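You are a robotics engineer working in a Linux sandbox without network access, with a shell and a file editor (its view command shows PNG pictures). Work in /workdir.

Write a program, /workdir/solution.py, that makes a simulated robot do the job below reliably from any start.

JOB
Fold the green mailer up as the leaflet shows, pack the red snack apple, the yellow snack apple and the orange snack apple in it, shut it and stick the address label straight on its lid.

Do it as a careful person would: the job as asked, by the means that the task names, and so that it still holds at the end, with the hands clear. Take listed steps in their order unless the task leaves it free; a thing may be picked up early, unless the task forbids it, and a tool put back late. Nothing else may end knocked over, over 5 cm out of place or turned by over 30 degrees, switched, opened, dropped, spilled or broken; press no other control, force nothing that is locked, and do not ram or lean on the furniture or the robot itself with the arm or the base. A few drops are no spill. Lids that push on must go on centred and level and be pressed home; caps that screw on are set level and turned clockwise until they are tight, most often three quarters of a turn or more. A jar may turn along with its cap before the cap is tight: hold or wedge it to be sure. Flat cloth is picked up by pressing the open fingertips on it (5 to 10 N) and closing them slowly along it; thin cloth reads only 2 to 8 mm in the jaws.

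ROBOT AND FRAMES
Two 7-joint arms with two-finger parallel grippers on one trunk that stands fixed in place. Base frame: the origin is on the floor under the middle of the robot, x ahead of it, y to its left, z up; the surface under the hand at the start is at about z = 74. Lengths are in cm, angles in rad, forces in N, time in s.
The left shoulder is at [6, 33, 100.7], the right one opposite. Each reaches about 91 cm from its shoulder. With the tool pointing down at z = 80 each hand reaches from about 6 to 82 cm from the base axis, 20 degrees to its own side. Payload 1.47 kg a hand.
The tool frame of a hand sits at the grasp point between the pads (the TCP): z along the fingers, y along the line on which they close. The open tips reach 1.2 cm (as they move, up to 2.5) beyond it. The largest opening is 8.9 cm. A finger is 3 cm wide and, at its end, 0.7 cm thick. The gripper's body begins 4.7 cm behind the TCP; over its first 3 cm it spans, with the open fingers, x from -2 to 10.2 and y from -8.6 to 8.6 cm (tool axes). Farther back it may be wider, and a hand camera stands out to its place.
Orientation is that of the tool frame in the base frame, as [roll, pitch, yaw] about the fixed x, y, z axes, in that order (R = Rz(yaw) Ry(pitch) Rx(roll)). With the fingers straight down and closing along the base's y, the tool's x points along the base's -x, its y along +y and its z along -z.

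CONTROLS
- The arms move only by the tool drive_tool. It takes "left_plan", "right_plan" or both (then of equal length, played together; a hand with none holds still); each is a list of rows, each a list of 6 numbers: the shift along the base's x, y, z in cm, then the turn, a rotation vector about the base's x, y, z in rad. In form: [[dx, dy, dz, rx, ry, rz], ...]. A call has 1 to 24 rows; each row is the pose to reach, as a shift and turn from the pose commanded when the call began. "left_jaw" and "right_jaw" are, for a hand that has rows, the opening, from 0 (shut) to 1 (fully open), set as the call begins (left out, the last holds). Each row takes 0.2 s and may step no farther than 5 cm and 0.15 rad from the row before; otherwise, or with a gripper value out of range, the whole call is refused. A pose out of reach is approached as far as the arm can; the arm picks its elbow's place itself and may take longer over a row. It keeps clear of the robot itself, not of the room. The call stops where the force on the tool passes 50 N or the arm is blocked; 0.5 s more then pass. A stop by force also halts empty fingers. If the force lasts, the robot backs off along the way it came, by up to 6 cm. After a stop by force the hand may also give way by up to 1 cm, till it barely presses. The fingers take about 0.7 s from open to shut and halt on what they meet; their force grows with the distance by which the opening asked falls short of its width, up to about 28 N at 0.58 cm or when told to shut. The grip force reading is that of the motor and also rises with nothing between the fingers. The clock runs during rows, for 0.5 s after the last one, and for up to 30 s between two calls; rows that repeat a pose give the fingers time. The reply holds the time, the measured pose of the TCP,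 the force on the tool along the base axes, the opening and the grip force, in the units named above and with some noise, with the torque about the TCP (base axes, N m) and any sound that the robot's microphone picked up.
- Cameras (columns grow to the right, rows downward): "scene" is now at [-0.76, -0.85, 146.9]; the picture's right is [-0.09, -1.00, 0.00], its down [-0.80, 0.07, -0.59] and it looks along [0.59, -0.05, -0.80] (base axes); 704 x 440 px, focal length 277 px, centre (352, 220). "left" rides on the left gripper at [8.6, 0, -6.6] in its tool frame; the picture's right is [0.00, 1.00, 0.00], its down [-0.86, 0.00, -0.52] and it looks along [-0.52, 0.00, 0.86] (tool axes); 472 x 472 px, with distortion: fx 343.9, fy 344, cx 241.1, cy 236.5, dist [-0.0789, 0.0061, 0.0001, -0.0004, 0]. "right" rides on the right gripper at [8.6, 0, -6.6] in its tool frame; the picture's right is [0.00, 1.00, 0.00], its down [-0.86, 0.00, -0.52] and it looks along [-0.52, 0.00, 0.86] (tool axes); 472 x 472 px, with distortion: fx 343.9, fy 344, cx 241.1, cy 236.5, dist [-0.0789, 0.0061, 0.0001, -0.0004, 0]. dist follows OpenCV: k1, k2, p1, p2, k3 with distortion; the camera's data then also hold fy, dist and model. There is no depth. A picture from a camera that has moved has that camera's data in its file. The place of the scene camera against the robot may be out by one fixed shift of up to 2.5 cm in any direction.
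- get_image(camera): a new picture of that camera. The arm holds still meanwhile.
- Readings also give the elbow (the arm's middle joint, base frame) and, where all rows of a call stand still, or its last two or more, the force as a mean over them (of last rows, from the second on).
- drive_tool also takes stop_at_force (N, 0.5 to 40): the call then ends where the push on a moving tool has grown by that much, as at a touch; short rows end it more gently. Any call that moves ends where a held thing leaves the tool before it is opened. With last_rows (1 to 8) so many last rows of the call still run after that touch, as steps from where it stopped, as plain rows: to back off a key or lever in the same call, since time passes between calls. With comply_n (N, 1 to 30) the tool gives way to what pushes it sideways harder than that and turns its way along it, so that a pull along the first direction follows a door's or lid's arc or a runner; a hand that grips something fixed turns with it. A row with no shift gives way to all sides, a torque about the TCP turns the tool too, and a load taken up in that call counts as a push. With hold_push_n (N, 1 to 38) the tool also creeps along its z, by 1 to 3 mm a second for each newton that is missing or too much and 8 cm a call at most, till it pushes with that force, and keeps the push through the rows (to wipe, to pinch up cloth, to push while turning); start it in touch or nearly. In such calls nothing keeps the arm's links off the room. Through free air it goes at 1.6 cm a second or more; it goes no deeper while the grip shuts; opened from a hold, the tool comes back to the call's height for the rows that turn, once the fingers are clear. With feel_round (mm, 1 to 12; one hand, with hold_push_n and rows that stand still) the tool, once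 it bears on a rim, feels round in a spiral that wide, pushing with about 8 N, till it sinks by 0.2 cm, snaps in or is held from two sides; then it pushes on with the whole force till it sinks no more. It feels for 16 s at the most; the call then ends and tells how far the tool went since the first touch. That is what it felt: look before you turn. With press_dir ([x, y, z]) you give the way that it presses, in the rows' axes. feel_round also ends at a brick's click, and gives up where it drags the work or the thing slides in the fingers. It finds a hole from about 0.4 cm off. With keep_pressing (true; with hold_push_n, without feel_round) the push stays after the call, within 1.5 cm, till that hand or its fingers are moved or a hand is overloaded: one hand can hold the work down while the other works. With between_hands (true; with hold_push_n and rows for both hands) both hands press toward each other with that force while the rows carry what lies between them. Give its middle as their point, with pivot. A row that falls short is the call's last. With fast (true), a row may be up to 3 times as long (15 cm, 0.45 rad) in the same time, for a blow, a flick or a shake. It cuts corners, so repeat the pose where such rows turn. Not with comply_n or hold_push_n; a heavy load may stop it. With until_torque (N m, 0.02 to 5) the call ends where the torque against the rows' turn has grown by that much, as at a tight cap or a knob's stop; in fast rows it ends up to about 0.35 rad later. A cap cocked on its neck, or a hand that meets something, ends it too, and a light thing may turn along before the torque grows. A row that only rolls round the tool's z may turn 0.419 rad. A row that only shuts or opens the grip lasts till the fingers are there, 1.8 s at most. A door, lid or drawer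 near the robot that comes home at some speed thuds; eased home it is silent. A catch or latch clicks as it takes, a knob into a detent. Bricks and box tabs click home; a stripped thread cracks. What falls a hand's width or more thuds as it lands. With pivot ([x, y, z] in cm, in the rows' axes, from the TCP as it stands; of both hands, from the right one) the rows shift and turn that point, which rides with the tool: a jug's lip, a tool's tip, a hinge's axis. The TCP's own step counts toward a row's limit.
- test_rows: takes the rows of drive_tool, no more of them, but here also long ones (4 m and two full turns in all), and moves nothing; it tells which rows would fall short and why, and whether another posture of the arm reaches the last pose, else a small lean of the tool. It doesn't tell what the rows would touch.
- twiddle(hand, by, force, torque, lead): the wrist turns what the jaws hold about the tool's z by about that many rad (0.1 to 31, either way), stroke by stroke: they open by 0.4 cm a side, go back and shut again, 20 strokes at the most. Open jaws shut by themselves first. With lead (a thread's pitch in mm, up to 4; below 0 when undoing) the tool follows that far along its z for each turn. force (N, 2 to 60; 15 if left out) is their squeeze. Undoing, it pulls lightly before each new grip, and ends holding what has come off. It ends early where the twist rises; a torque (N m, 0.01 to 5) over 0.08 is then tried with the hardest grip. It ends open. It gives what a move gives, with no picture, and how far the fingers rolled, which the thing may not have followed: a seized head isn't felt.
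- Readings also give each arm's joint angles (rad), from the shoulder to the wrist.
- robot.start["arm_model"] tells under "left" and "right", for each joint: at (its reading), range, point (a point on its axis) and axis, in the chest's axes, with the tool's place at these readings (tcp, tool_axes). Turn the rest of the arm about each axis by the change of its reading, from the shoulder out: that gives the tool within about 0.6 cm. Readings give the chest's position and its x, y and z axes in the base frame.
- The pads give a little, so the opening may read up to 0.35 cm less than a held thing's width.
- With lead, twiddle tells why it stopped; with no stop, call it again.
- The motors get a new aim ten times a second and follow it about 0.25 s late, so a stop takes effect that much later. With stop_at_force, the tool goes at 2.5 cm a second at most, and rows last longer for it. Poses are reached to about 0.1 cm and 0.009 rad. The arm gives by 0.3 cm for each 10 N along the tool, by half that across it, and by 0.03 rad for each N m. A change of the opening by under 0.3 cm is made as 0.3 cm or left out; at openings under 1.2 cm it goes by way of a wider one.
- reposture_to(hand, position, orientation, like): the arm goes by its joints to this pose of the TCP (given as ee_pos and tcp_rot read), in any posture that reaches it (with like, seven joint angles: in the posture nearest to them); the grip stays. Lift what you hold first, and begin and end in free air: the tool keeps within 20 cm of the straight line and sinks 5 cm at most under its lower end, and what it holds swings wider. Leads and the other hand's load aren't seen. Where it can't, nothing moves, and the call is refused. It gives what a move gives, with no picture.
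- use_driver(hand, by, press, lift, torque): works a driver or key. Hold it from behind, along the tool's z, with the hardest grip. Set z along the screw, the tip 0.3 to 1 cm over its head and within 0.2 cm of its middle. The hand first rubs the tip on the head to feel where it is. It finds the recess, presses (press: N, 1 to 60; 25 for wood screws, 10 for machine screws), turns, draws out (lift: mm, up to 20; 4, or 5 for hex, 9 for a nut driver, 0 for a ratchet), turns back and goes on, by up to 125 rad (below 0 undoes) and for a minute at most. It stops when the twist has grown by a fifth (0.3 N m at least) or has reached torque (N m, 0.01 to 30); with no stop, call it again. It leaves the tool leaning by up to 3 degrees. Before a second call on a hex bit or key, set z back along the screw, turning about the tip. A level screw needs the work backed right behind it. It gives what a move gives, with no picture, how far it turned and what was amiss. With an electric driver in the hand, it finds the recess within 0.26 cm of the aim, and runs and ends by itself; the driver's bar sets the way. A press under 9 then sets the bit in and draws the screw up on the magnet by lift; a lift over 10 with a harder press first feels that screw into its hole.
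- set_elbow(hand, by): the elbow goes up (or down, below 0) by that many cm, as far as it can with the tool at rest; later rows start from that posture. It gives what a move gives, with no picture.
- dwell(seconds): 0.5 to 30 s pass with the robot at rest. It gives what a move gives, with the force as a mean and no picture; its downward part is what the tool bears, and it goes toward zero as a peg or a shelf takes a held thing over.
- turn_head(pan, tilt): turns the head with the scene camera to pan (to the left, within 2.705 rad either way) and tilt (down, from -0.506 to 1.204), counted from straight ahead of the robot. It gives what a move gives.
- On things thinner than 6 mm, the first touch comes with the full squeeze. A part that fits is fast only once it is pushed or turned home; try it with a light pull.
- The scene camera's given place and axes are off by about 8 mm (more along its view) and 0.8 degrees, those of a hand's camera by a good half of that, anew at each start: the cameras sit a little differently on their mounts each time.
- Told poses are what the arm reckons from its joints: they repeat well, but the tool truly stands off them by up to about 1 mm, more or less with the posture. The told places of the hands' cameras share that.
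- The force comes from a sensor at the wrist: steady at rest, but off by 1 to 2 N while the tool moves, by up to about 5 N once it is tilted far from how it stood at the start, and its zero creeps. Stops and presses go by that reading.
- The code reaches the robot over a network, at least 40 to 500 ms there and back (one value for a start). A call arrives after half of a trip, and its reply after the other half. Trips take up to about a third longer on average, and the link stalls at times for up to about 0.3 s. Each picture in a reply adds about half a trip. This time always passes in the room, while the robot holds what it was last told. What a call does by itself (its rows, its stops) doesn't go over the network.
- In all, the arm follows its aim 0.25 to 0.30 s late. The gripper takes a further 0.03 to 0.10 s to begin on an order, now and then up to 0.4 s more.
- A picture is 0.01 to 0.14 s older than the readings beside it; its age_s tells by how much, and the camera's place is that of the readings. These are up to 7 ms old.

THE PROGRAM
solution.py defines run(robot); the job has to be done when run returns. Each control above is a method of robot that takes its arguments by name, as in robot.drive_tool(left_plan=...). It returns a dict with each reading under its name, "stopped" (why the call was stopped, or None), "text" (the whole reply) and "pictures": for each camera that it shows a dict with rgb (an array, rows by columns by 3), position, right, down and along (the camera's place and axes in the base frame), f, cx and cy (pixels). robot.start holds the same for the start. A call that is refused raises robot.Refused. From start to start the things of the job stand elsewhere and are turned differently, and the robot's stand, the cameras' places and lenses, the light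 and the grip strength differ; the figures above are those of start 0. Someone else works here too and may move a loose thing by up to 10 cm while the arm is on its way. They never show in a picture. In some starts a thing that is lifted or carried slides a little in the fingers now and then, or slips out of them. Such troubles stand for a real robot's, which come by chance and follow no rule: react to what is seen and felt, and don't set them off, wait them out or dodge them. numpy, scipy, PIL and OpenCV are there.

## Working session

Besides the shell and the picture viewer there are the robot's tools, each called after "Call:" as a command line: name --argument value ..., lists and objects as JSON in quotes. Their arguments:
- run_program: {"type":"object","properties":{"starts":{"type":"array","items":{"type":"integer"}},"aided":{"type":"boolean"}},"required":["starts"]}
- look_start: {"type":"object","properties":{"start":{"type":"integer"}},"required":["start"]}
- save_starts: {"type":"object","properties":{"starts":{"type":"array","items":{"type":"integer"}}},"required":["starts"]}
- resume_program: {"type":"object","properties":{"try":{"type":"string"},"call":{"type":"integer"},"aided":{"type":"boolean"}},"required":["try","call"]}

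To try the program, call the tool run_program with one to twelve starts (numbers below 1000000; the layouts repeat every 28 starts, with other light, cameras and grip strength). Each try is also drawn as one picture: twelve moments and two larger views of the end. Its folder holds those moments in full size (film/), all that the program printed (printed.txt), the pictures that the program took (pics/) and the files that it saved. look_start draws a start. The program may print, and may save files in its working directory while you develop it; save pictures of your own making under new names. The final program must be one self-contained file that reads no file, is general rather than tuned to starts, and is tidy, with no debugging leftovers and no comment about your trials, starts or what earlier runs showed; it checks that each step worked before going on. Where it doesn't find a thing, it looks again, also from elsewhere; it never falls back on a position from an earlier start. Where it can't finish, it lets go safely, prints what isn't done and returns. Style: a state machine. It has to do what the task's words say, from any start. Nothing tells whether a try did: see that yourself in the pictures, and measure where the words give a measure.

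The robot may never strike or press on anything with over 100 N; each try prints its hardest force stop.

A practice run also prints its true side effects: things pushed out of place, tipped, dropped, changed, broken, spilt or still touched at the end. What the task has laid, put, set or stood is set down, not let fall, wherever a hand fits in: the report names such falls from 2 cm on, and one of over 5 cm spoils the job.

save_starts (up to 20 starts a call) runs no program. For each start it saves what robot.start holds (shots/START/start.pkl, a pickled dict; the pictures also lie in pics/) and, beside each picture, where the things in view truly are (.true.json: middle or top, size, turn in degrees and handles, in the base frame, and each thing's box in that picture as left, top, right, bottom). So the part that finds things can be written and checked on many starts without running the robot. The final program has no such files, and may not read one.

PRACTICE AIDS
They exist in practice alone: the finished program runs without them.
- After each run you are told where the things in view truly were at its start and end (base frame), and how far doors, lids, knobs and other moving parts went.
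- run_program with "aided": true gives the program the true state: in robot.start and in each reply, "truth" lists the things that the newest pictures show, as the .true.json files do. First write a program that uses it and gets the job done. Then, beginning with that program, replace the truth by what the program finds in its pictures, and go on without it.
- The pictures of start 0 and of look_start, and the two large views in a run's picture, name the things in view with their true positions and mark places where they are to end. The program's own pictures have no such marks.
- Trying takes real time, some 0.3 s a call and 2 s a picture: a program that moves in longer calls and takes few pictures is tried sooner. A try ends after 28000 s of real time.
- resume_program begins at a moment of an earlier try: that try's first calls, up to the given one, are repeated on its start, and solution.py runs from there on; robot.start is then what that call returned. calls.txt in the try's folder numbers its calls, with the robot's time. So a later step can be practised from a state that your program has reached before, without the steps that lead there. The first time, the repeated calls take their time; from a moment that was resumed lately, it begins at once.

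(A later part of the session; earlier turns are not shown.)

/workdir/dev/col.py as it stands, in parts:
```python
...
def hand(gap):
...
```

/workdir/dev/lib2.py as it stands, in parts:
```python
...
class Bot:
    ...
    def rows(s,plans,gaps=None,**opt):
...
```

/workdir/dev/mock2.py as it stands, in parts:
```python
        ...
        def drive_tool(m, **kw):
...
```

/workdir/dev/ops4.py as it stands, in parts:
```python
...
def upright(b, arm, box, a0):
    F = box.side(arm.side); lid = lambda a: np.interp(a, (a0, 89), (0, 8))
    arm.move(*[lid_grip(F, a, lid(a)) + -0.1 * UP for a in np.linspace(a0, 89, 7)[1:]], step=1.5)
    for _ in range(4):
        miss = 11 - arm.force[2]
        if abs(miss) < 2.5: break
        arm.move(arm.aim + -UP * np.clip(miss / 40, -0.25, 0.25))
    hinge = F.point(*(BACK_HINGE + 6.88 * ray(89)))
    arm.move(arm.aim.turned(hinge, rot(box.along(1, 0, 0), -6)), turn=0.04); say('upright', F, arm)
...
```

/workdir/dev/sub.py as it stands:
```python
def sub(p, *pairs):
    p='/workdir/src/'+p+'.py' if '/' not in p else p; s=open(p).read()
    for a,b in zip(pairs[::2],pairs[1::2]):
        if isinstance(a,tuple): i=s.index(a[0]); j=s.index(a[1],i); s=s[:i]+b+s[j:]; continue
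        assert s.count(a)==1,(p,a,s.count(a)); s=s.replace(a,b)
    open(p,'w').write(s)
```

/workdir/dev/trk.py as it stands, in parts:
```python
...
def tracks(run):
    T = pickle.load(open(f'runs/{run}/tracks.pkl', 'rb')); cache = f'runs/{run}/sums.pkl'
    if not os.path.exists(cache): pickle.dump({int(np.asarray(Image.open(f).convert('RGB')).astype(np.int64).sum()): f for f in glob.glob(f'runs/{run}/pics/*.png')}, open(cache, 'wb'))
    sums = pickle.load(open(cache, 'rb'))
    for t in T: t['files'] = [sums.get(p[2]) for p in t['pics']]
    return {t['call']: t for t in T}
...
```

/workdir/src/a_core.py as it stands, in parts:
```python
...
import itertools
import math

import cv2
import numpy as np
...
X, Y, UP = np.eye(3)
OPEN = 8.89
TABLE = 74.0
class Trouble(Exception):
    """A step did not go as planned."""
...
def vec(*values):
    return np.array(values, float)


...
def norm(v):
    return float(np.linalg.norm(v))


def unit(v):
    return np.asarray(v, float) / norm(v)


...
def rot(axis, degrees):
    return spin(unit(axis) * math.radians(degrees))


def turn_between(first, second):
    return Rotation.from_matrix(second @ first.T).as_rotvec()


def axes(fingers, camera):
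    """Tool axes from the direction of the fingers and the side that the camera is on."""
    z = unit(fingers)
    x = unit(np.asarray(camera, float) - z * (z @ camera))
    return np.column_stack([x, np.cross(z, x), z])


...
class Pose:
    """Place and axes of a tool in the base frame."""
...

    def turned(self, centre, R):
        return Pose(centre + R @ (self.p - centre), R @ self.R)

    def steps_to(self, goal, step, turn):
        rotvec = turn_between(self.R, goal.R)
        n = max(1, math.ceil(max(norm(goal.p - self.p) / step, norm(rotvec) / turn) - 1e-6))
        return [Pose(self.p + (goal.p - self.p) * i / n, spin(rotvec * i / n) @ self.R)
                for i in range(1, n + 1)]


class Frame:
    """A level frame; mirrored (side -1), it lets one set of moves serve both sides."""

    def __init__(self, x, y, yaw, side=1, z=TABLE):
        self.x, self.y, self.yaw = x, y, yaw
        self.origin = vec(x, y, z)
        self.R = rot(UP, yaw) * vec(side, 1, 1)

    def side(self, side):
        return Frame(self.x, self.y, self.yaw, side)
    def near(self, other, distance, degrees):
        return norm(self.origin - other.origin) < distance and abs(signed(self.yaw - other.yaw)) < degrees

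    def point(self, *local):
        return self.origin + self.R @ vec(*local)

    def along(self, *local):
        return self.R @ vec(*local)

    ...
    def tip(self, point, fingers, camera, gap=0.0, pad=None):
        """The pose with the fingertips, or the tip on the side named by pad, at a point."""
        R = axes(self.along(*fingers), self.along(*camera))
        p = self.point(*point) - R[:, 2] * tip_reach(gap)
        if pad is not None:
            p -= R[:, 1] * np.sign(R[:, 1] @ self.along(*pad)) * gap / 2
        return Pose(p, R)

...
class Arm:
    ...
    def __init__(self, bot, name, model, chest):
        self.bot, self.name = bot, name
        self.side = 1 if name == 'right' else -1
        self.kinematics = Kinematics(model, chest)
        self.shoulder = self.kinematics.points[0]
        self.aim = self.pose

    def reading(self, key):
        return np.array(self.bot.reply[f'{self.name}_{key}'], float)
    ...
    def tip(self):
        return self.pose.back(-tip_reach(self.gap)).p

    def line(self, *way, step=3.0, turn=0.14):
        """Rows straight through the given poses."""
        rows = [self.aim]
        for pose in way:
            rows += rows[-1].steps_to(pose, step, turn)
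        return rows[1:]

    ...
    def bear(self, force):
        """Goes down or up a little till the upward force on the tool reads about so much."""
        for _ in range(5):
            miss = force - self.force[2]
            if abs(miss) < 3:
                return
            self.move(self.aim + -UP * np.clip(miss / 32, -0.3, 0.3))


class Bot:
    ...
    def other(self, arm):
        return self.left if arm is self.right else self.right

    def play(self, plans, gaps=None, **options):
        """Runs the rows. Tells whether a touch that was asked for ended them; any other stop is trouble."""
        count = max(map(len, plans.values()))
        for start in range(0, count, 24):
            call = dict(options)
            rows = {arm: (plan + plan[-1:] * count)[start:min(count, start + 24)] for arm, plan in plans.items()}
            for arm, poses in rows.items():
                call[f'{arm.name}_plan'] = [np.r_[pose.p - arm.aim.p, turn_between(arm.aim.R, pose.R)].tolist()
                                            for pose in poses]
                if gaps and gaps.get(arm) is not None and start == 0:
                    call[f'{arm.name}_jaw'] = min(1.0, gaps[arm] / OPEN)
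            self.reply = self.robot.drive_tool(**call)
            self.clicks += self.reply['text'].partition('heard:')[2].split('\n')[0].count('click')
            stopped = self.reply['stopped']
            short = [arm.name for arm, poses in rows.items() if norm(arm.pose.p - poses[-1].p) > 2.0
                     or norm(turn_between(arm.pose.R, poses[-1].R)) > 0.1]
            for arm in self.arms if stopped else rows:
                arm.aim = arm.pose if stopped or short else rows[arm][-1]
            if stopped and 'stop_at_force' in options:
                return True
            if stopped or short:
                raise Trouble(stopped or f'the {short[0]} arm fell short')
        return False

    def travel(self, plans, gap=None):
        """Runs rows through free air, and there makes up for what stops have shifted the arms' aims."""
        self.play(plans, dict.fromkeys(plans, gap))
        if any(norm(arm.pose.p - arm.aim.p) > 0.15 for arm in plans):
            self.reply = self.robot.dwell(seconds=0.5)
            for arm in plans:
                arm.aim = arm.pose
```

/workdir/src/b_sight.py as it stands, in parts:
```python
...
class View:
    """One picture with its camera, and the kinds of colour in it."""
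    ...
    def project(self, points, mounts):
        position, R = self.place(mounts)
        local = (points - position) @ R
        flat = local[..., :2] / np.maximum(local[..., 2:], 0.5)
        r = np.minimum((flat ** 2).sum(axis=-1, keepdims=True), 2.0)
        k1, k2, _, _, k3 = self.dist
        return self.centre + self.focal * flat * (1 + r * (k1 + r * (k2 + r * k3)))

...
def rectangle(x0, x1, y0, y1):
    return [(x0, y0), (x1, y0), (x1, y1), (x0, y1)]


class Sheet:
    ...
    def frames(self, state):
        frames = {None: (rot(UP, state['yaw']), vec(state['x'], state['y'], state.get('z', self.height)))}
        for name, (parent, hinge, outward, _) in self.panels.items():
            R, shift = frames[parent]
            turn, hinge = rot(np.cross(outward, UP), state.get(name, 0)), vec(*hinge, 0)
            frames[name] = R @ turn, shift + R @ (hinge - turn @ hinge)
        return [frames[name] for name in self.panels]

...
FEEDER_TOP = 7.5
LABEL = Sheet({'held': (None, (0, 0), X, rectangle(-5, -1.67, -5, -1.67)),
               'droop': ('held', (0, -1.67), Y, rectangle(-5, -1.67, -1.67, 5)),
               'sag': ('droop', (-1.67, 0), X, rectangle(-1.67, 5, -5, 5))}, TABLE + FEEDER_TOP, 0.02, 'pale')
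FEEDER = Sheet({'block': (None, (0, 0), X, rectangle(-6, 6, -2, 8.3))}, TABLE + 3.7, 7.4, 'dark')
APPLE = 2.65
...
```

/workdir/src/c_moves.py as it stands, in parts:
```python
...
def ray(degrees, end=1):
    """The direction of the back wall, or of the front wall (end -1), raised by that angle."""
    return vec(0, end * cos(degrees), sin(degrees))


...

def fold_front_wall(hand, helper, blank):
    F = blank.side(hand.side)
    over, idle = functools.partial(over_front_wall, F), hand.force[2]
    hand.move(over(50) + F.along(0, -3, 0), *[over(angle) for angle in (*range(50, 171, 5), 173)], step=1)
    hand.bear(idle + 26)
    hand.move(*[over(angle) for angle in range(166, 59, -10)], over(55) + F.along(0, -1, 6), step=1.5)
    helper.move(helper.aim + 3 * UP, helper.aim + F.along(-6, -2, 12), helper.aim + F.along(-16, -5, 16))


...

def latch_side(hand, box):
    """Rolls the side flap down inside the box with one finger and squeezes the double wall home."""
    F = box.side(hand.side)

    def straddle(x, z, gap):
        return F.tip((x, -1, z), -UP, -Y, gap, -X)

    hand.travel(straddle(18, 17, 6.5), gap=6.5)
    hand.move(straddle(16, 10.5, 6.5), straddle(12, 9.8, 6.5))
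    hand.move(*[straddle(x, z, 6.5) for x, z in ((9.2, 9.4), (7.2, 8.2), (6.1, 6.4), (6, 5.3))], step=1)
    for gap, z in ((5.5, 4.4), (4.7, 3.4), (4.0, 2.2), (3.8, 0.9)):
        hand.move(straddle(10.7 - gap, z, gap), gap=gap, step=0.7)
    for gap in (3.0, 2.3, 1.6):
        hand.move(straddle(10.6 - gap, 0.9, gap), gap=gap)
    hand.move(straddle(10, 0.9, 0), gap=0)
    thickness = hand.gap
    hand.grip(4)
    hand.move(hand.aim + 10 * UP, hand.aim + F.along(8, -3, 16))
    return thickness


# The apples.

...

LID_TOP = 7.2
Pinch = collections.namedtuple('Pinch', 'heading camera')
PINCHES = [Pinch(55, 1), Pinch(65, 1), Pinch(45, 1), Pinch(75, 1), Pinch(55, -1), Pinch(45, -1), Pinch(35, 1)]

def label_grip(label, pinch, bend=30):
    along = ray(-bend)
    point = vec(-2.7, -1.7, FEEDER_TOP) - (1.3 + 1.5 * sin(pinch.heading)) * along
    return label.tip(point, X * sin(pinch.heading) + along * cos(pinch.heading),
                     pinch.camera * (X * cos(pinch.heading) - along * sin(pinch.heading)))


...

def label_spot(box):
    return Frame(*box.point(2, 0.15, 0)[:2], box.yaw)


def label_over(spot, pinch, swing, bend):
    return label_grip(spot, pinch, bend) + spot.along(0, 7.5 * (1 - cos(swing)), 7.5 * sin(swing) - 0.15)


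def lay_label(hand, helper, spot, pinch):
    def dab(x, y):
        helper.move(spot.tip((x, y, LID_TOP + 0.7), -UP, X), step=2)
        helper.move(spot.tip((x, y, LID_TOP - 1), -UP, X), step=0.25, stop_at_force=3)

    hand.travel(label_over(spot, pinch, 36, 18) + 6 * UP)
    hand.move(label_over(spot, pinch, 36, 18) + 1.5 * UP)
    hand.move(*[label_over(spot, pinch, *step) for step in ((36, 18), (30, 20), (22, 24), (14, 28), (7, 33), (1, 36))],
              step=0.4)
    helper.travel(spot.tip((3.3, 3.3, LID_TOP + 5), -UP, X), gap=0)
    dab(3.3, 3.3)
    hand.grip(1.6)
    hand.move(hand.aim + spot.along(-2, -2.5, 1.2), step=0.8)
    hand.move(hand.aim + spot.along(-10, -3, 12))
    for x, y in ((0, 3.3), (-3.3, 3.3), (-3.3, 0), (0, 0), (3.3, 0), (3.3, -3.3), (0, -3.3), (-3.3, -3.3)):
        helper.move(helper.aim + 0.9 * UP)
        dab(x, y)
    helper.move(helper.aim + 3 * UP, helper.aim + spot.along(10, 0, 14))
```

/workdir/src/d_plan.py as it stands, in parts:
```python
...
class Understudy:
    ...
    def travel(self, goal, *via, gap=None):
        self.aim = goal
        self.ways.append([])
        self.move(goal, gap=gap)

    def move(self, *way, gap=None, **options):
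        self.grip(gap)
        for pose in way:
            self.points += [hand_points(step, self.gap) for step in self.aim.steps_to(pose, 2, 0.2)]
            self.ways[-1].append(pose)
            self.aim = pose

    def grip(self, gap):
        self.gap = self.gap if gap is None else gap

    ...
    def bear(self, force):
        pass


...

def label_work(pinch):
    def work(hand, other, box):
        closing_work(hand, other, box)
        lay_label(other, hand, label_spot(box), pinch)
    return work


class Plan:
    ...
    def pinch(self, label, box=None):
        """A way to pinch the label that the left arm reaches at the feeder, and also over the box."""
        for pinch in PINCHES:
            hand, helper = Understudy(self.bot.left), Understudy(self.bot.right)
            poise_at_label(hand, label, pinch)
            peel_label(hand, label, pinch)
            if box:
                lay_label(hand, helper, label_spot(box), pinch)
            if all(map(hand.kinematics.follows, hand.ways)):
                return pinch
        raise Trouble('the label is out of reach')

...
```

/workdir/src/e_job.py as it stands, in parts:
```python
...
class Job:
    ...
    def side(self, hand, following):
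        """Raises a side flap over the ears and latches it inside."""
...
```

View /workdir/dev/m.png

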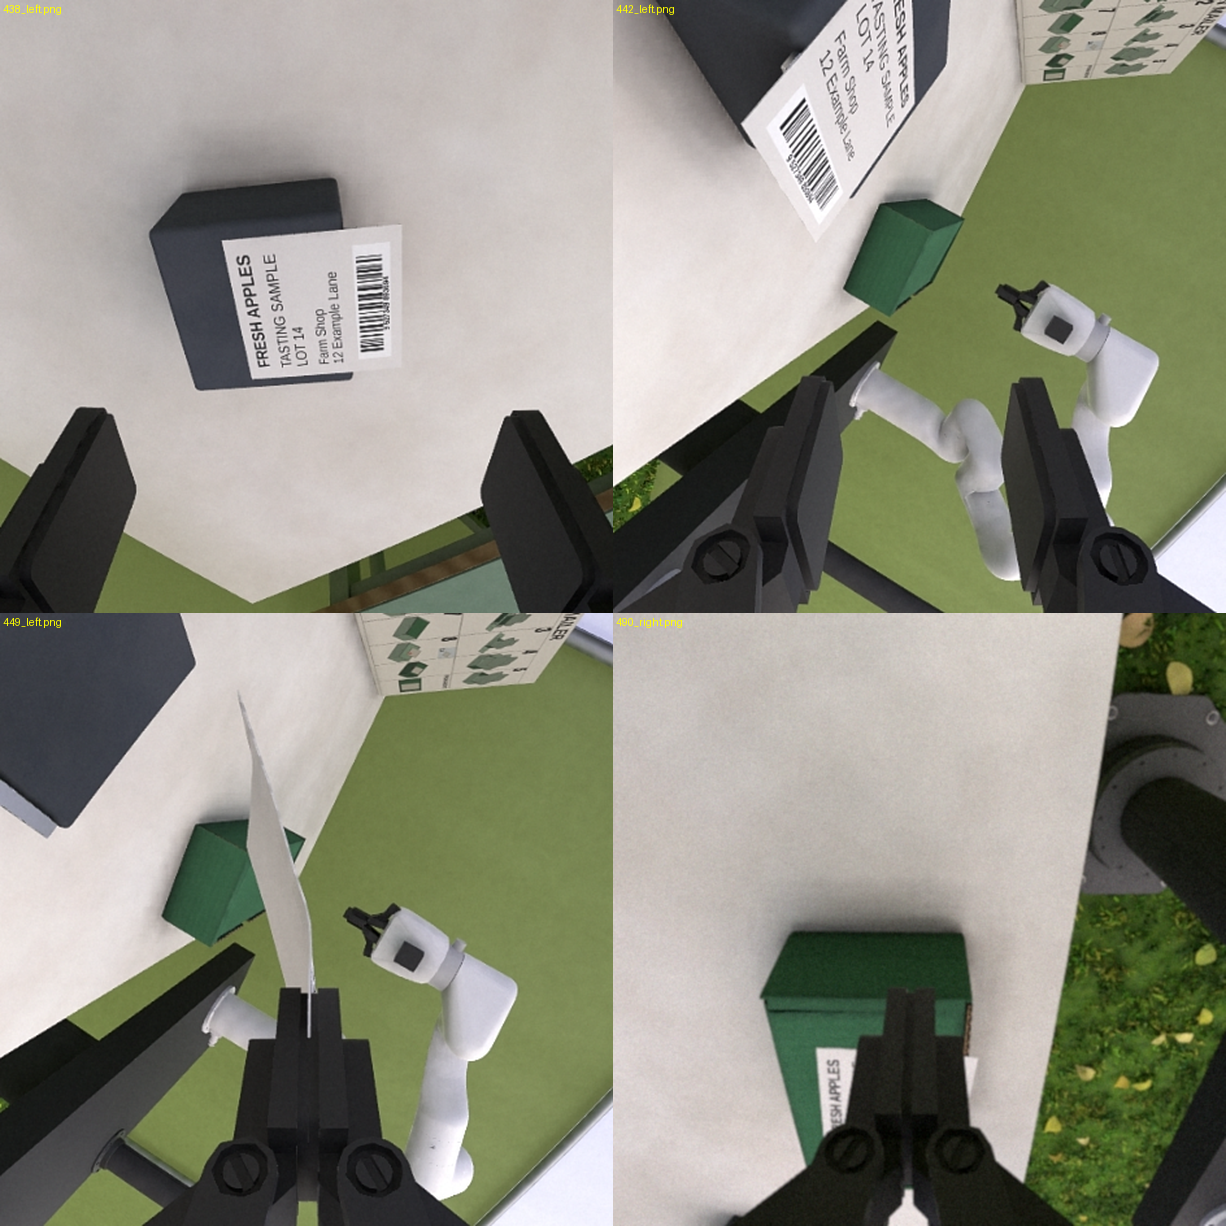

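View /workdir/dev/a.png

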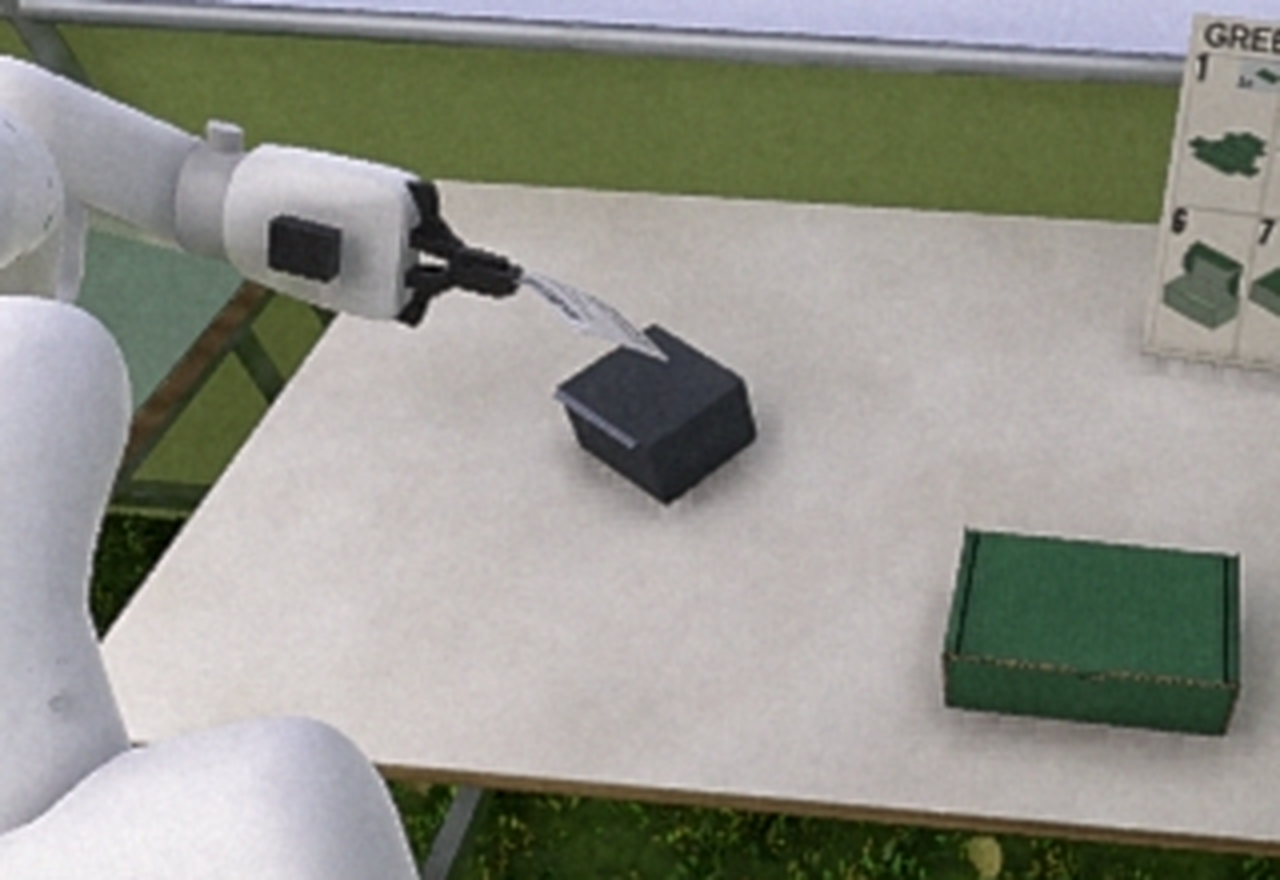

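```bash
cd /workdir; cp -r src src_ctx8; cat dev/sub.py
python3 - <<'E'
exec(open('dev/sub.py').read())
sub('a_core',
"import math\n", "import math\nimport re\n",
"""        self.aim = self.pose

    def reading(self, key):""", """        self.aim, self.jaw = self.pose, OPEN

    def reading(self, key):""",
("    def play(self, plans, gaps=None, **options):", "    def travel(self, plans, gap=None):"),
'''    def play(self, plans, gaps=None, **options):
        """Runs the rows. Tells whether a touch that was asked for ended them."""
        count = max(map(len, plans.values()))
        plans = {arm: (plan + plan[-1:] * count)[:count] for arm, plan in plans.items()}
        call = dict(options)
        for arm, plan in plans.items():
            call[f'{arm.name}_plan'] = [np.r_[pose.p - arm.aim.p, turn_between(arm.aim.R, pose.R)].tolist()
                                        for pose in plan[:24]]
            if gaps and gaps.get(arm) is not None:
                arm.jaw = gaps[arm]
                call[f'{arm.name}_jaw'] = min(1.0, arm.jaw / OPEN)
        self.reply = self.robot.drive_tool(**call)
        self.clicks += self.reply['text'].partition('heard:')[2].split('\\n')[0].count('click')
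        stopped, done = self.reply['stopped'], min(count, 24)
        short = [arm.name for arm, plan in plans.items() if not arm.pose.near(plan[done - 1], 2.0, 0.1)]
        for arm in self.arms if stopped else plans:
            arm.aim = arm.pose if stopped or short else plans[arm][done - 1]
        if stopped and (row := self.harmless(stopped, short)):
            done = min(row, done)
            rest = {arm: arm.line(plan[done - 1]) + plan[done:] for arm, plan in plans.items()}
            return ('left the tool' in stopped or done < count) and self.play(rest, gaps, **options)
        if stopped and 'stop_at_force' in options and 'as much as was asked' in stopped:
            return True
        if stopped or short:
            raise Trouble(stopped or f'the {short[0]} arm fell short')
        return done < count and self.play({arm: plan[done:] for arm, plan in plans.items()}, **options)

    def harmless(self, stopped, short):
        """The row of a stop that only tells of card leaving open jaws, or of an arm that lagged at its goal."""
        arms = [arm for arm in self.arms if f'{arm.name} hand' in stopped]
        row = re.search(r'row (\\d+)', stopped)
        sprung = 'left the tool' in stopped and all(arm.jaw > 1 for arm in arms)
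        lagged = 'blocked' in stopped and not short and all(norm(arm.force) < 8 for arm in arms)
        return int(row[1]) if row and arms and (sprung or lagged) else None

''',
"""    def turned(self, centre, R):""", """    def near(self, other, distance, radians):
        return norm(self.p - other.p) < distance and norm(turn_between(self.R, other.R)) < radians

    def turned(self, centre, R):""")
E
grep -rhoE "STOP .*" runs/04*/log.txt | sed -E 's/[0-9]+/N/g' | sort | uniq -c; grep -rhoE "stopped in row [0-9]+[^;|]*" runs/0[234]*/printed.txt | sed -E 's/[0-9]+/N/g' | cut -c1-150| sort | uniq -c
```

```text
def sub(p, *pairs):
    p='/workdir/src/'+p+'.py' if '/' not in p else p; s=open(p).read()
    for a,b in zip(pairs[::2],pairs[1::2]):
        if isinstance(a,tuple): i=s.index(a[0]); j=s.index(a[1],i); s=s[:i]+b+s[j:]; continue
        assert s.count(a)==1,(p,a,s.count(a)); s=s.replace(a,b)
    open(p,'w').write(s)
      3 STOP stopped in row N (left hand): the force on the tool changed by as much as was asked; the c
      1 STOP stopped in row N (left hand): the force on the tool passed its limit at N N (the readings
      2 STOP stopped in row N (left hand): the held thing left the tool; the commanded pose is now the 
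      1 STOP stopped in row N (right hand): the arm was blocked (forearm on something outside); the com
      1 STOP stopped in row N (right hand): the arm was blocked; the commanded pose is now the measure
      2 STOP stopped in row N (right hand): the arm was blocked; the commanded pose is now the measured
      3 STOP stopped in row N (right hand): the force on the tool changed by as much as was asked; the
     23 STOP stopped in row N (right hand): the force on the tool changed by as much as was asked; the 
      1 STOP stopped in row N (right hand): the force on the tool passed its limit at N N (the reading
      3 stopped in row N (left hand): the arm was blocked (hand on something outside)
      2 stopped in row N (left hand): the force on the tool passed its limit at N N (the readings
      1 stopped in row N (left hand): the force on the tool passed its limit at N N (the readings are from after the stop)
      4 stopped in row N (left hand): the held thing left the tool
      2 stopped in row N (right hand): the arm was blocked
      1 stopped in row N (right hand): the arm was blocked (forearm on something outside)
      3 stopped in row N (right hand): the force on the tool passed its limit at N N (the readings are from after the stop)
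      4 stopped in row N (right hand): the held thing left the tool
```

```bash
cd /workdir; grep -B2 "arm was blocked;" runs/04[67]*/log.txt | cut -c1-260; grep -l "arm was blocked;" runs/0[234]*/printed.txt; sed -n '218,223p' runs/048_start8/calls.txt | cut -c1-400
```

```text
runs/046_start8/log.txt-  17 43s dwell
runs/046_start8/log.txt-  18 43s pic right _run_code/survey/view
runs/046_start8/log.txt:  19 47s stand_aside/travel/travel R [ 53.74 -16.93  24.9 ] F[ 0  0 -1] g8.88 STOP stopped in row 15 (right hand): the arm was blocked; the commanded pose is now the measure
runs/046_start8/log.txt:TROUBLE survey stopped in row 15 (right hand): the arm was blocked; the commanded pose is now the measured one
runs/046_start8/log.txt:  20 49s stand_aside/travel/travel R [ 63.14 -22.66  24.75] F[0 0 0] g8.88 STOP stopped in row 5 (right hand): the arm was blocked; the commanded pose is now the measured
runs/046_start8/printed.txt
runs/048_start8/printed.txt
218 419.2 s drive_tool
219 420.6 s drive_tool
220 422.8 s drive_tool
221 424.6 s drive_tool
222 427.6 s drive_tool
223 431.9 s drive_tool
```

```bash
cd /workdir; python3 - <<'E'
exec(open('dev/sub.py').read())
sub('a_core',
("        stopped, done = self.reply['stopped'], min(count, 24)", "    def travel(self, plans, gap=None):"),
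'''        stopped, done = self.reply['stopped'] or '', min(count, 24)
        short = [arm.name for arm, plan in plans.items() if not arm.pose.near(plan[done - 1], 2.0, 0.1)]
        for arm in self.arms if stopped else plans:
            arm.aim = arm.pose if stopped or short else plans[arm][done - 1]
        named = [arm for arm in self.arms if f'{arm.name} hand' in stopped] or plans
        sprung = 'left the tool' in stopped and all(arm.jaw > 1 for arm in named)
        lagged = 'blocked' in stopped and not short and all(norm(arm.force) < 8 for arm in named)
        if sprung and (row := re.search(r'row (\\d+)', stopped)):
            done = min(int(row[1]), done)
            return self.play({arm: arm.line(plan[done - 1]) + plan[done:] for arm, plan in plans.items()},
                             gaps, **options)
        if stopped and 'stop_at_force' in options and not re.search('limit|blocked|left the tool', stopped):
            return True
        if short or stopped and not (sprung or lagged):
            raise Trouble(stopped or f'the {short[0]} arm fell short')
        return done < count and self.play(
            {arm: arm.line(plan[done], step=4.9, turn=0.149) + plan[done + 1:] for arm, plan in plans.items()},
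            **options)

''',
'''        """Runs the rows. Tells whether a touch that was asked for ended them."""''',
'''        """Runs the rows, and tells whether a touch that was asked for ended them. Any other stop is trouble,
        unless card has only sprung out of open jaws, or an arm that touches nothing has lagged at its goal."""''',
'''            if abs(miss) < 3:
                return''', '''            if abs(miss) < 2.5:
                return''')
E
grep -n "step=5" src/*.py
```

```text
src/c_moves.py:57:    together(bot, fingers, [(frame, 0, -0.25) for frame in way[1:]], step=5)
```

```bash
cd /workdir; grep -n "'z'" src/*.py; cat dev/trk.py | head -30; python3 - <<'E'
exec(open('dev/sub.py').read())
sub('a_core',
"""    def steps_to(self, goal, step, turn):""", '''    def carried(self, start, end):
        """This pose, taken along as another one goes from start to end."""
        return self.turned(start.p, end.R @ start.R.T) + (end.p - start.p)

    def steps_to(self, goal, step, turn):''',
'''class Frame:
    """A level''', '''ORIGIN = Pose(np.zeros(3), np.eye(3))


class Frame:
    """A level''')
sub('b_sight',
"""        frames = {None: (rot(UP, state['yaw']), vec(state['x'], state['y'], state.get('z', self.height)))}
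""", """        root = state.get('root', ORIGIN)
        frames = {None: (root.R @ rot(UP, state['yaw']), root.p + root.R @ vec(state['x'], state['y'], self.height))}
""",
"""               'sag': ('droop', (-1.67, 0), X, rectangle(-1.67, 5, -5, 5))}, TABLE + FEEDER_TOP, 0.02, 'pale')
""", """               'sag': ('droop', (-1.67, 0), X, rectangle(-1.67, 1.67, -5, 5)),
               'curl': ('sag', (1.67, 0), X, rectangle(1.67, 5, -5, 5))}, TABLE + FEEDER_TOP, 0.02, 'pale')
""")
E
cat > dev/l1.py <<'E'
import sys, json, pickle, numpy as np, cv2
from PIL import Image
exec(''.join(open(f'/workdir/src/{n}.py').read() for n in ('a_core','b_sight','c_moves')))
P='/workdir/runs/048_start8/pics/'
def load(n):
    j=json.load(open(P+n+'.json')); j['rgb']=np.array(Image.open(P+n+'.png').convert('RGB')); return View(n.split('_')[1], j), j
st=pickle.load(open('/workdir/runs/048_start8/tracks.pkl','rb'))[-1]['after']
vl,jl=load('449_left'); vs,js=load('448_scene')
M=np.column_stack([(0,1,0),unit((-0.857,0,-0.515)),unit((-0.515,0,0.857))])
R=vl.axes@M.T; hand=Pose(vl.position-R@vec(8.6,0,-6.6),R); print(hand.p,R.round(2))
pinch=Pinch(55,1); root=ORIGIN.carried(label_grip(Frame(0,0,0),pinch,0),hand); print(root.R.round(2))
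def corners(s):
    f=LABEL.frames(s); return np.array([f[3][0]@vec(5,5,0)+f[3][1], f[3][0]@vec(5,-5,0)+f[3][1], f[1][0]@vec(-5,5,0)+f[1][1], f[0][0]@vec(-5,-5,0)+f[0][1]])
obs_l=np.array([(183,59),(190,178)]); obs_s=np.array([(100+668/4,80+359/4)])
def res(x):
    s={**st,'root':root,'x':x[0],'y':x[1],'yaw':x[2],'droop':x[3],'sag':x[4],'curl':x[4]/4}; c=corners(s)
    return np.r_[(vl.project(c[:2],s)-obs_l).ravel(),(vs.project(c[:1],s)-obs_s).ravel(),x[:3]/vec(.5,.5,4)]
f=least_squares(res,[0,0,0,-20,-20]); print(f.x.round(1),f.fun.round(1)); x=f.x
s={**st,'root':root,'x':x[0],'y':x[1],'yaw':x[2],'droop':x[3],'sag':x[4],'curl':x[4]/4}
out=[]
for v,j,box in ((vl,jl,(120,20,320,340)),(vs,js,(200,110,300,200))):
    k=640/(box[3]-box[1]); im=np.array(Image.fromarray(j['rgb']).crop(box).resize((int((box[2]-box[0])*k),640),Image.LANCZOS))
    for (Rr,sh),c in zip(LABEL.frames(s),LABEL.corners): cv2.polylines(im,[((v.project(c@Rr.T+sh,s)+.5-box[:2])*k).round().astype(np.int32)],True,(255,0,0),1)
    out.append(im)
Image.fromarray(np.concatenate(out,1)).save('/workdir/dev/a.png')
E
python3 dev/l1.py
```

```text
src/b_sight.py:94:        frames = {None: (rot(UP, state['yaw']), vec(state['x'], state['y'], state.get('z', self.height)))}
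exec(open('/workdir/dev/see.py').read())
import pickle, os
def tracks(run):
    T = pickle.load(open(f'runs/{run}/tracks.pkl', 'rb')); cache = f'runs/{run}/sums.pkl'
    if not os.path.exists(cache): pickle.dump({int(np.asarray(Image.open(f).convert('RGB')).astype(np.int64).sum()): f for f in glob.glob(f'runs/{run}/pics/*.png')}, open(cache, 'wb'))
    sums = pickle.load(open(cache, 'rb'))
    for t in T: t['files'] = [sums.get(p[2]) for p in t['pics']]
    return {t['call']: t for t in T}
def KEY(k): return k if isinstance(k, str) else ('R' if k[1] > 0 else 'L') + k[0].replace(' ear', 'E')
[64.76351402 44.18078006 96.68535214] [[ 0.9   0.41  0.11]
 [ 0.24 -0.28 -0.93]
 [-0.35  0.87 -0.35]]
[[ 0.61 -0.68 -0.41]
 [-0.62 -0.73  0.28]
 [-0.49  0.09 -0.87]]
[  3.8  -1.6 -68.5   8.5  13.9] [ -0.9   2.4  -0.1  -0.8  -1.9  -9.3   7.6  -3.1 -17.1]
```

View /workdir/dev/a.png

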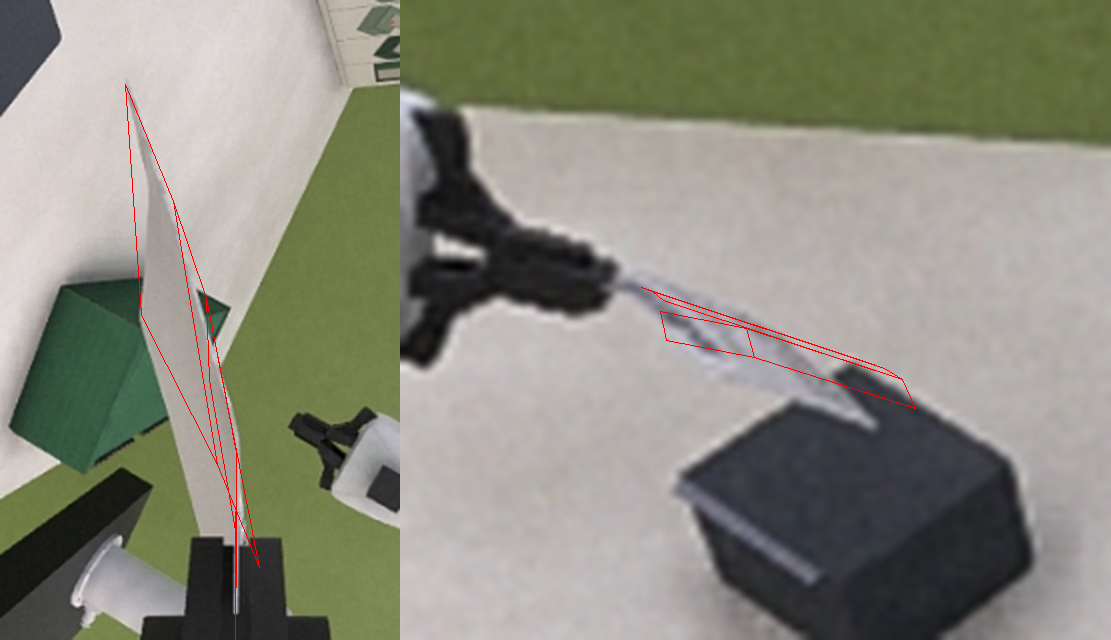

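```bash
cd /workdir; for h in 45 55; do sed -i -E "s/pinch=Pinch\([0-9]+,-?1\)/pinch=Pinch($h,-1)/; s/vl.project\(c\[:2\],s\)/vl.project(c[[2,0]],s)/" dev/l1.py; python3 dev/l1.py | tail -4; done
```

```text
[[-0.56  0.72  0.41]
 [-0.83 -0.49 -0.28]
 [ 0.   -0.5   0.87]]
[  0.3   0.    1.2 -16.2  -9. ] [-0.  -0.  -0.1  0.1  0.2 -0.8  0.5  0.1  0.3]
[[-0.43  0.8   0.41]
 [-0.9  -0.34 -0.28]
 [-0.09 -0.49  0.87]]
[  0.8  -0.8  -8.3 -15.9  -9. ] [-0.   0.  -0.2 -0.2 -0.2 -1.1  1.6 -1.6 -2.1]
```

View /workdir/dev/a.png

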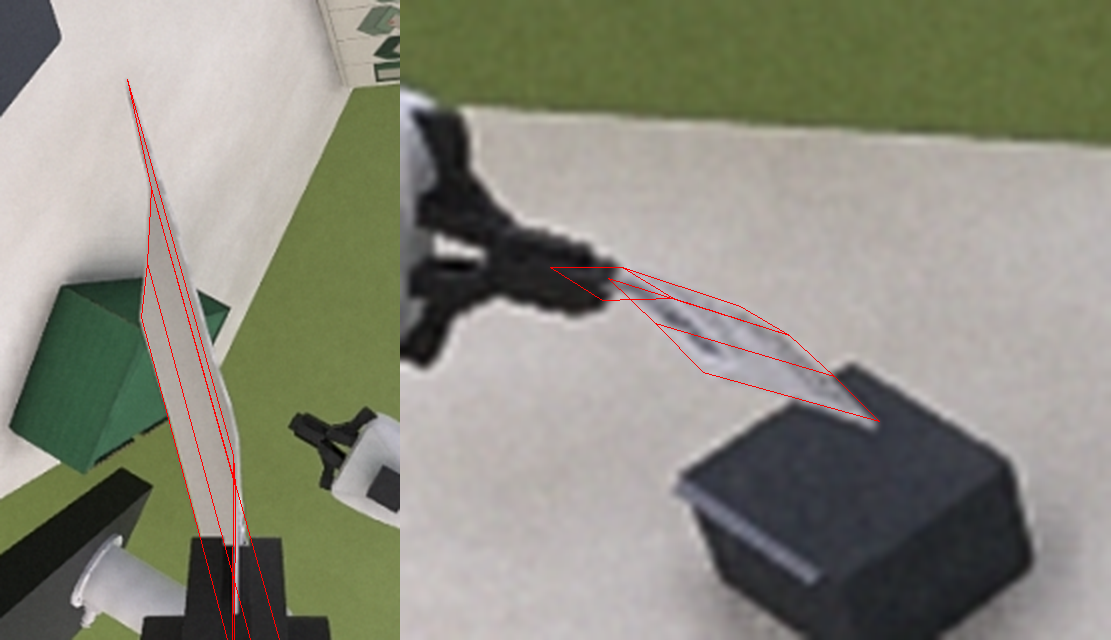

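```bash
cd /workdir; python3 - <<'E'
exec(open('dev/sub.py').read())
s=open('src/c_moves.py').read()
i=s.index('def label_spot(box):')
s=s[:i]+'''def label_spot(box):
    return Frame(*box.point(1.8, 0.15, 0)[:2], box.yaw)


def rolled_out(spot, pinch, held, share):
    """The hand's pose with the label's far corner in its place: the label hangs at share 0 and lies at share 1."""
    def far_corner(state):
        R, shift = LABEL.frames(state)[-1]
        return Pose(R @ vec(5, 5, 0) + shift, R)

    up = far_corner(held).R.T @ ray(100)
    tilt = rot(np.cross(up, UP), (1 - share) * math.degrees(math.acos(up[2])))
    shape = {**held, **{hinge: (1 - share) * held[hinge] for hinge in ('droop', 'sag', 'curl')}}
    shape['droop'] += 36 * share
    return label_grip(Frame(0, 0, 0), pinch, 0).carried(
        far_corner(shape), Pose(spot.point(5, 5, LID_TOP - 0.2 + 0.4 * share), spot.R @ tilt))


def hover_label(hand, spot, pinch):
    hover = rolled_out(spot, pinch, HANGING, 0) + spot.along(-1, -1.5, 3.2)
    hand.travel(hover + 6 * UP)
    hand.move(hover)


def dab(hand, spot, x, y):
    hand.move(spot.tip((x, y, LID_TOP + 0.7), -UP, X), step=2)
    hand.move(spot.tip((x, y, LID_TOP - 1), -UP, X), step=0.25, stop_at_force=3)
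    hand.move(hand.aim + 0.9 * UP)


def lay_label(hand, helper, spot, pinch, held):
    way = [rolled_out(spot, pinch, held, share) for share in np.linspace(0, 1, 9)]
    hand.move(way[0] + 2.5 * UP, *3 * [way[0] + 1.2 * UP], step=1)
    hand.move(*way, step=0.4, turn=0.04)
    helper.travel(spot.tip((3.3, 3.3, LID_TOP + 5), -UP, X), gap=0)
    dab(helper, spot, 3.3, 3.3)
    dab(helper, spot, 3.3, 0)
    hand.grip(1.6)
    hand.move(hand.aim + spot.along(-2, -2.5, 1.2), step=0.8)
    hand.move(hand.aim + spot.along(-10, -3, 12))


def smooth_label(hand, spot):
    hand.travel(spot.tip((3.3, 3.3, LID_TOP + 2.5), -UP, X), gap=0)
    for x, y in ((1, 1), (0, 1), (-1, 1), (-1, 0), (0, 0), (1, 0), (1, -1), (0, -1), (-1, -1)):
        dab(hand, spot, 3.3 * x, 3.3 * y)
    hand.move(hand.aim + 3 * UP, hand.aim + spot.along(10, 0, 14))
'''
open('src/c_moves.py','w').write(s)
sub('c_moves',
"LID_TOP = 7.2\n", "LID_TOP = 7.2\nHANGING = {'x': 0, 'y': 0, 'yaw': 0, 'droop': -19, 'sag': -11, 'curl': -3}\n",
"def fold_front_wall(hand, helper, blank):", "def fold_front_wall(hand, helper, blank, force):",
"hand.bear(idle + 26)", "hand.bear(idle + force)",
("def latch_side(hand, box):", "# The apples."),
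'''def latch_side(hand, box, curl):
    """Rolls the side flap down inside the box with one finger and squeezes the double wall home."""
    F, stoop = box.side(hand.side), np.interp(curl, (65, 95), (0, 1))

    def straddle(x, z, gap):
        return F.tip((x, -1, z), -UP, -Y, gap, -X)

    hand.travel(straddle(18, 17, 6.5), gap=6.5)
    hand.move(straddle(16, 10.5, 6.5), straddle(12, 9.8 - 0.8 * stoop, 6.5))
    way = [straddle(x - 0.7 * stoop * (z < 9), z - 0.7 * stoop * (z > 9), 6.5)
           for x, z in ((9.2, 9.4), (7.2, 8.2), (6.1, 6.4), (6, 5.3))]
    for gap, poses in [(6.5, way)] + [(gap, [straddle(10.7 - gap, z, gap)])
                                      for gap, z in ((5.5, 4.4), (4.7, 3.4), (4.0, 2.2), (3.8, 0.9))]:
        if hand.move(*poses, gap=gap, step=0.7, stop_at_force=20):
            hand.move(hand.aim + 10 * UP, gap=6.5)
            raise Trouble('the side flap does not roll in')
    for gap in (3.0, 2.3, 1.6):
        hand.move(straddle(10.6 - gap, 0.95, gap), gap=gap)
    hand.move(straddle(10, 1.0, 0), gap=0)
    hand.move(straddle(10, 0.65, 0), step=0.2)
    hand.grip(4)
    hand.move(hand.aim + 10 * UP, hand.aim + F.along(8, -3, 16))


def seat_side(hand, box):
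    """Presses on top of the double wall, so that its tabs go into their slots."""
    F = box.side(hand.side)
    hand.travel(F.tip((9.4, -1, 11), -UP, -Y), gap=0)
    hand.move(F.tip((9.4, -1, 8), -UP, -Y))
    hand.move(F.tip((9.4, -1, 6.4), -UP, -Y), step=0.2, stop_at_force=14)
    hand.move(F.tip((9.4, -1, 10), -UP, -Y), F.tip((16, -2, 16), -UP, -Y))


''')
sub('d_plan',
"fold_front_wall(hand, helper, blank)\n", "fold_front_wall(hand, helper, blank, 26)\n",
"    latch_side(hand, box)\n", "    latch_side(hand, box, 55)\n",
"        lay_label(other, hand, label_spot(box), pinch)\n", "        sticking_work(other, hand, box, pinch)\n",
"def label_work(pinch):", '''def sticking_work(hand, helper, box, pinch):
    hover_label(hand, label_spot(box), pinch)
    lay_label(hand, helper, label_spot(box), pinch, HANGING)
    smooth_label(helper, label_spot(box))


def label_work(pinch):''',
"                lay_label(hand, helper, label_spot(box), pinch)\n", "                sticking_work(hand, helper, box, pinch)\n")
E
```

```text
(no output)
```

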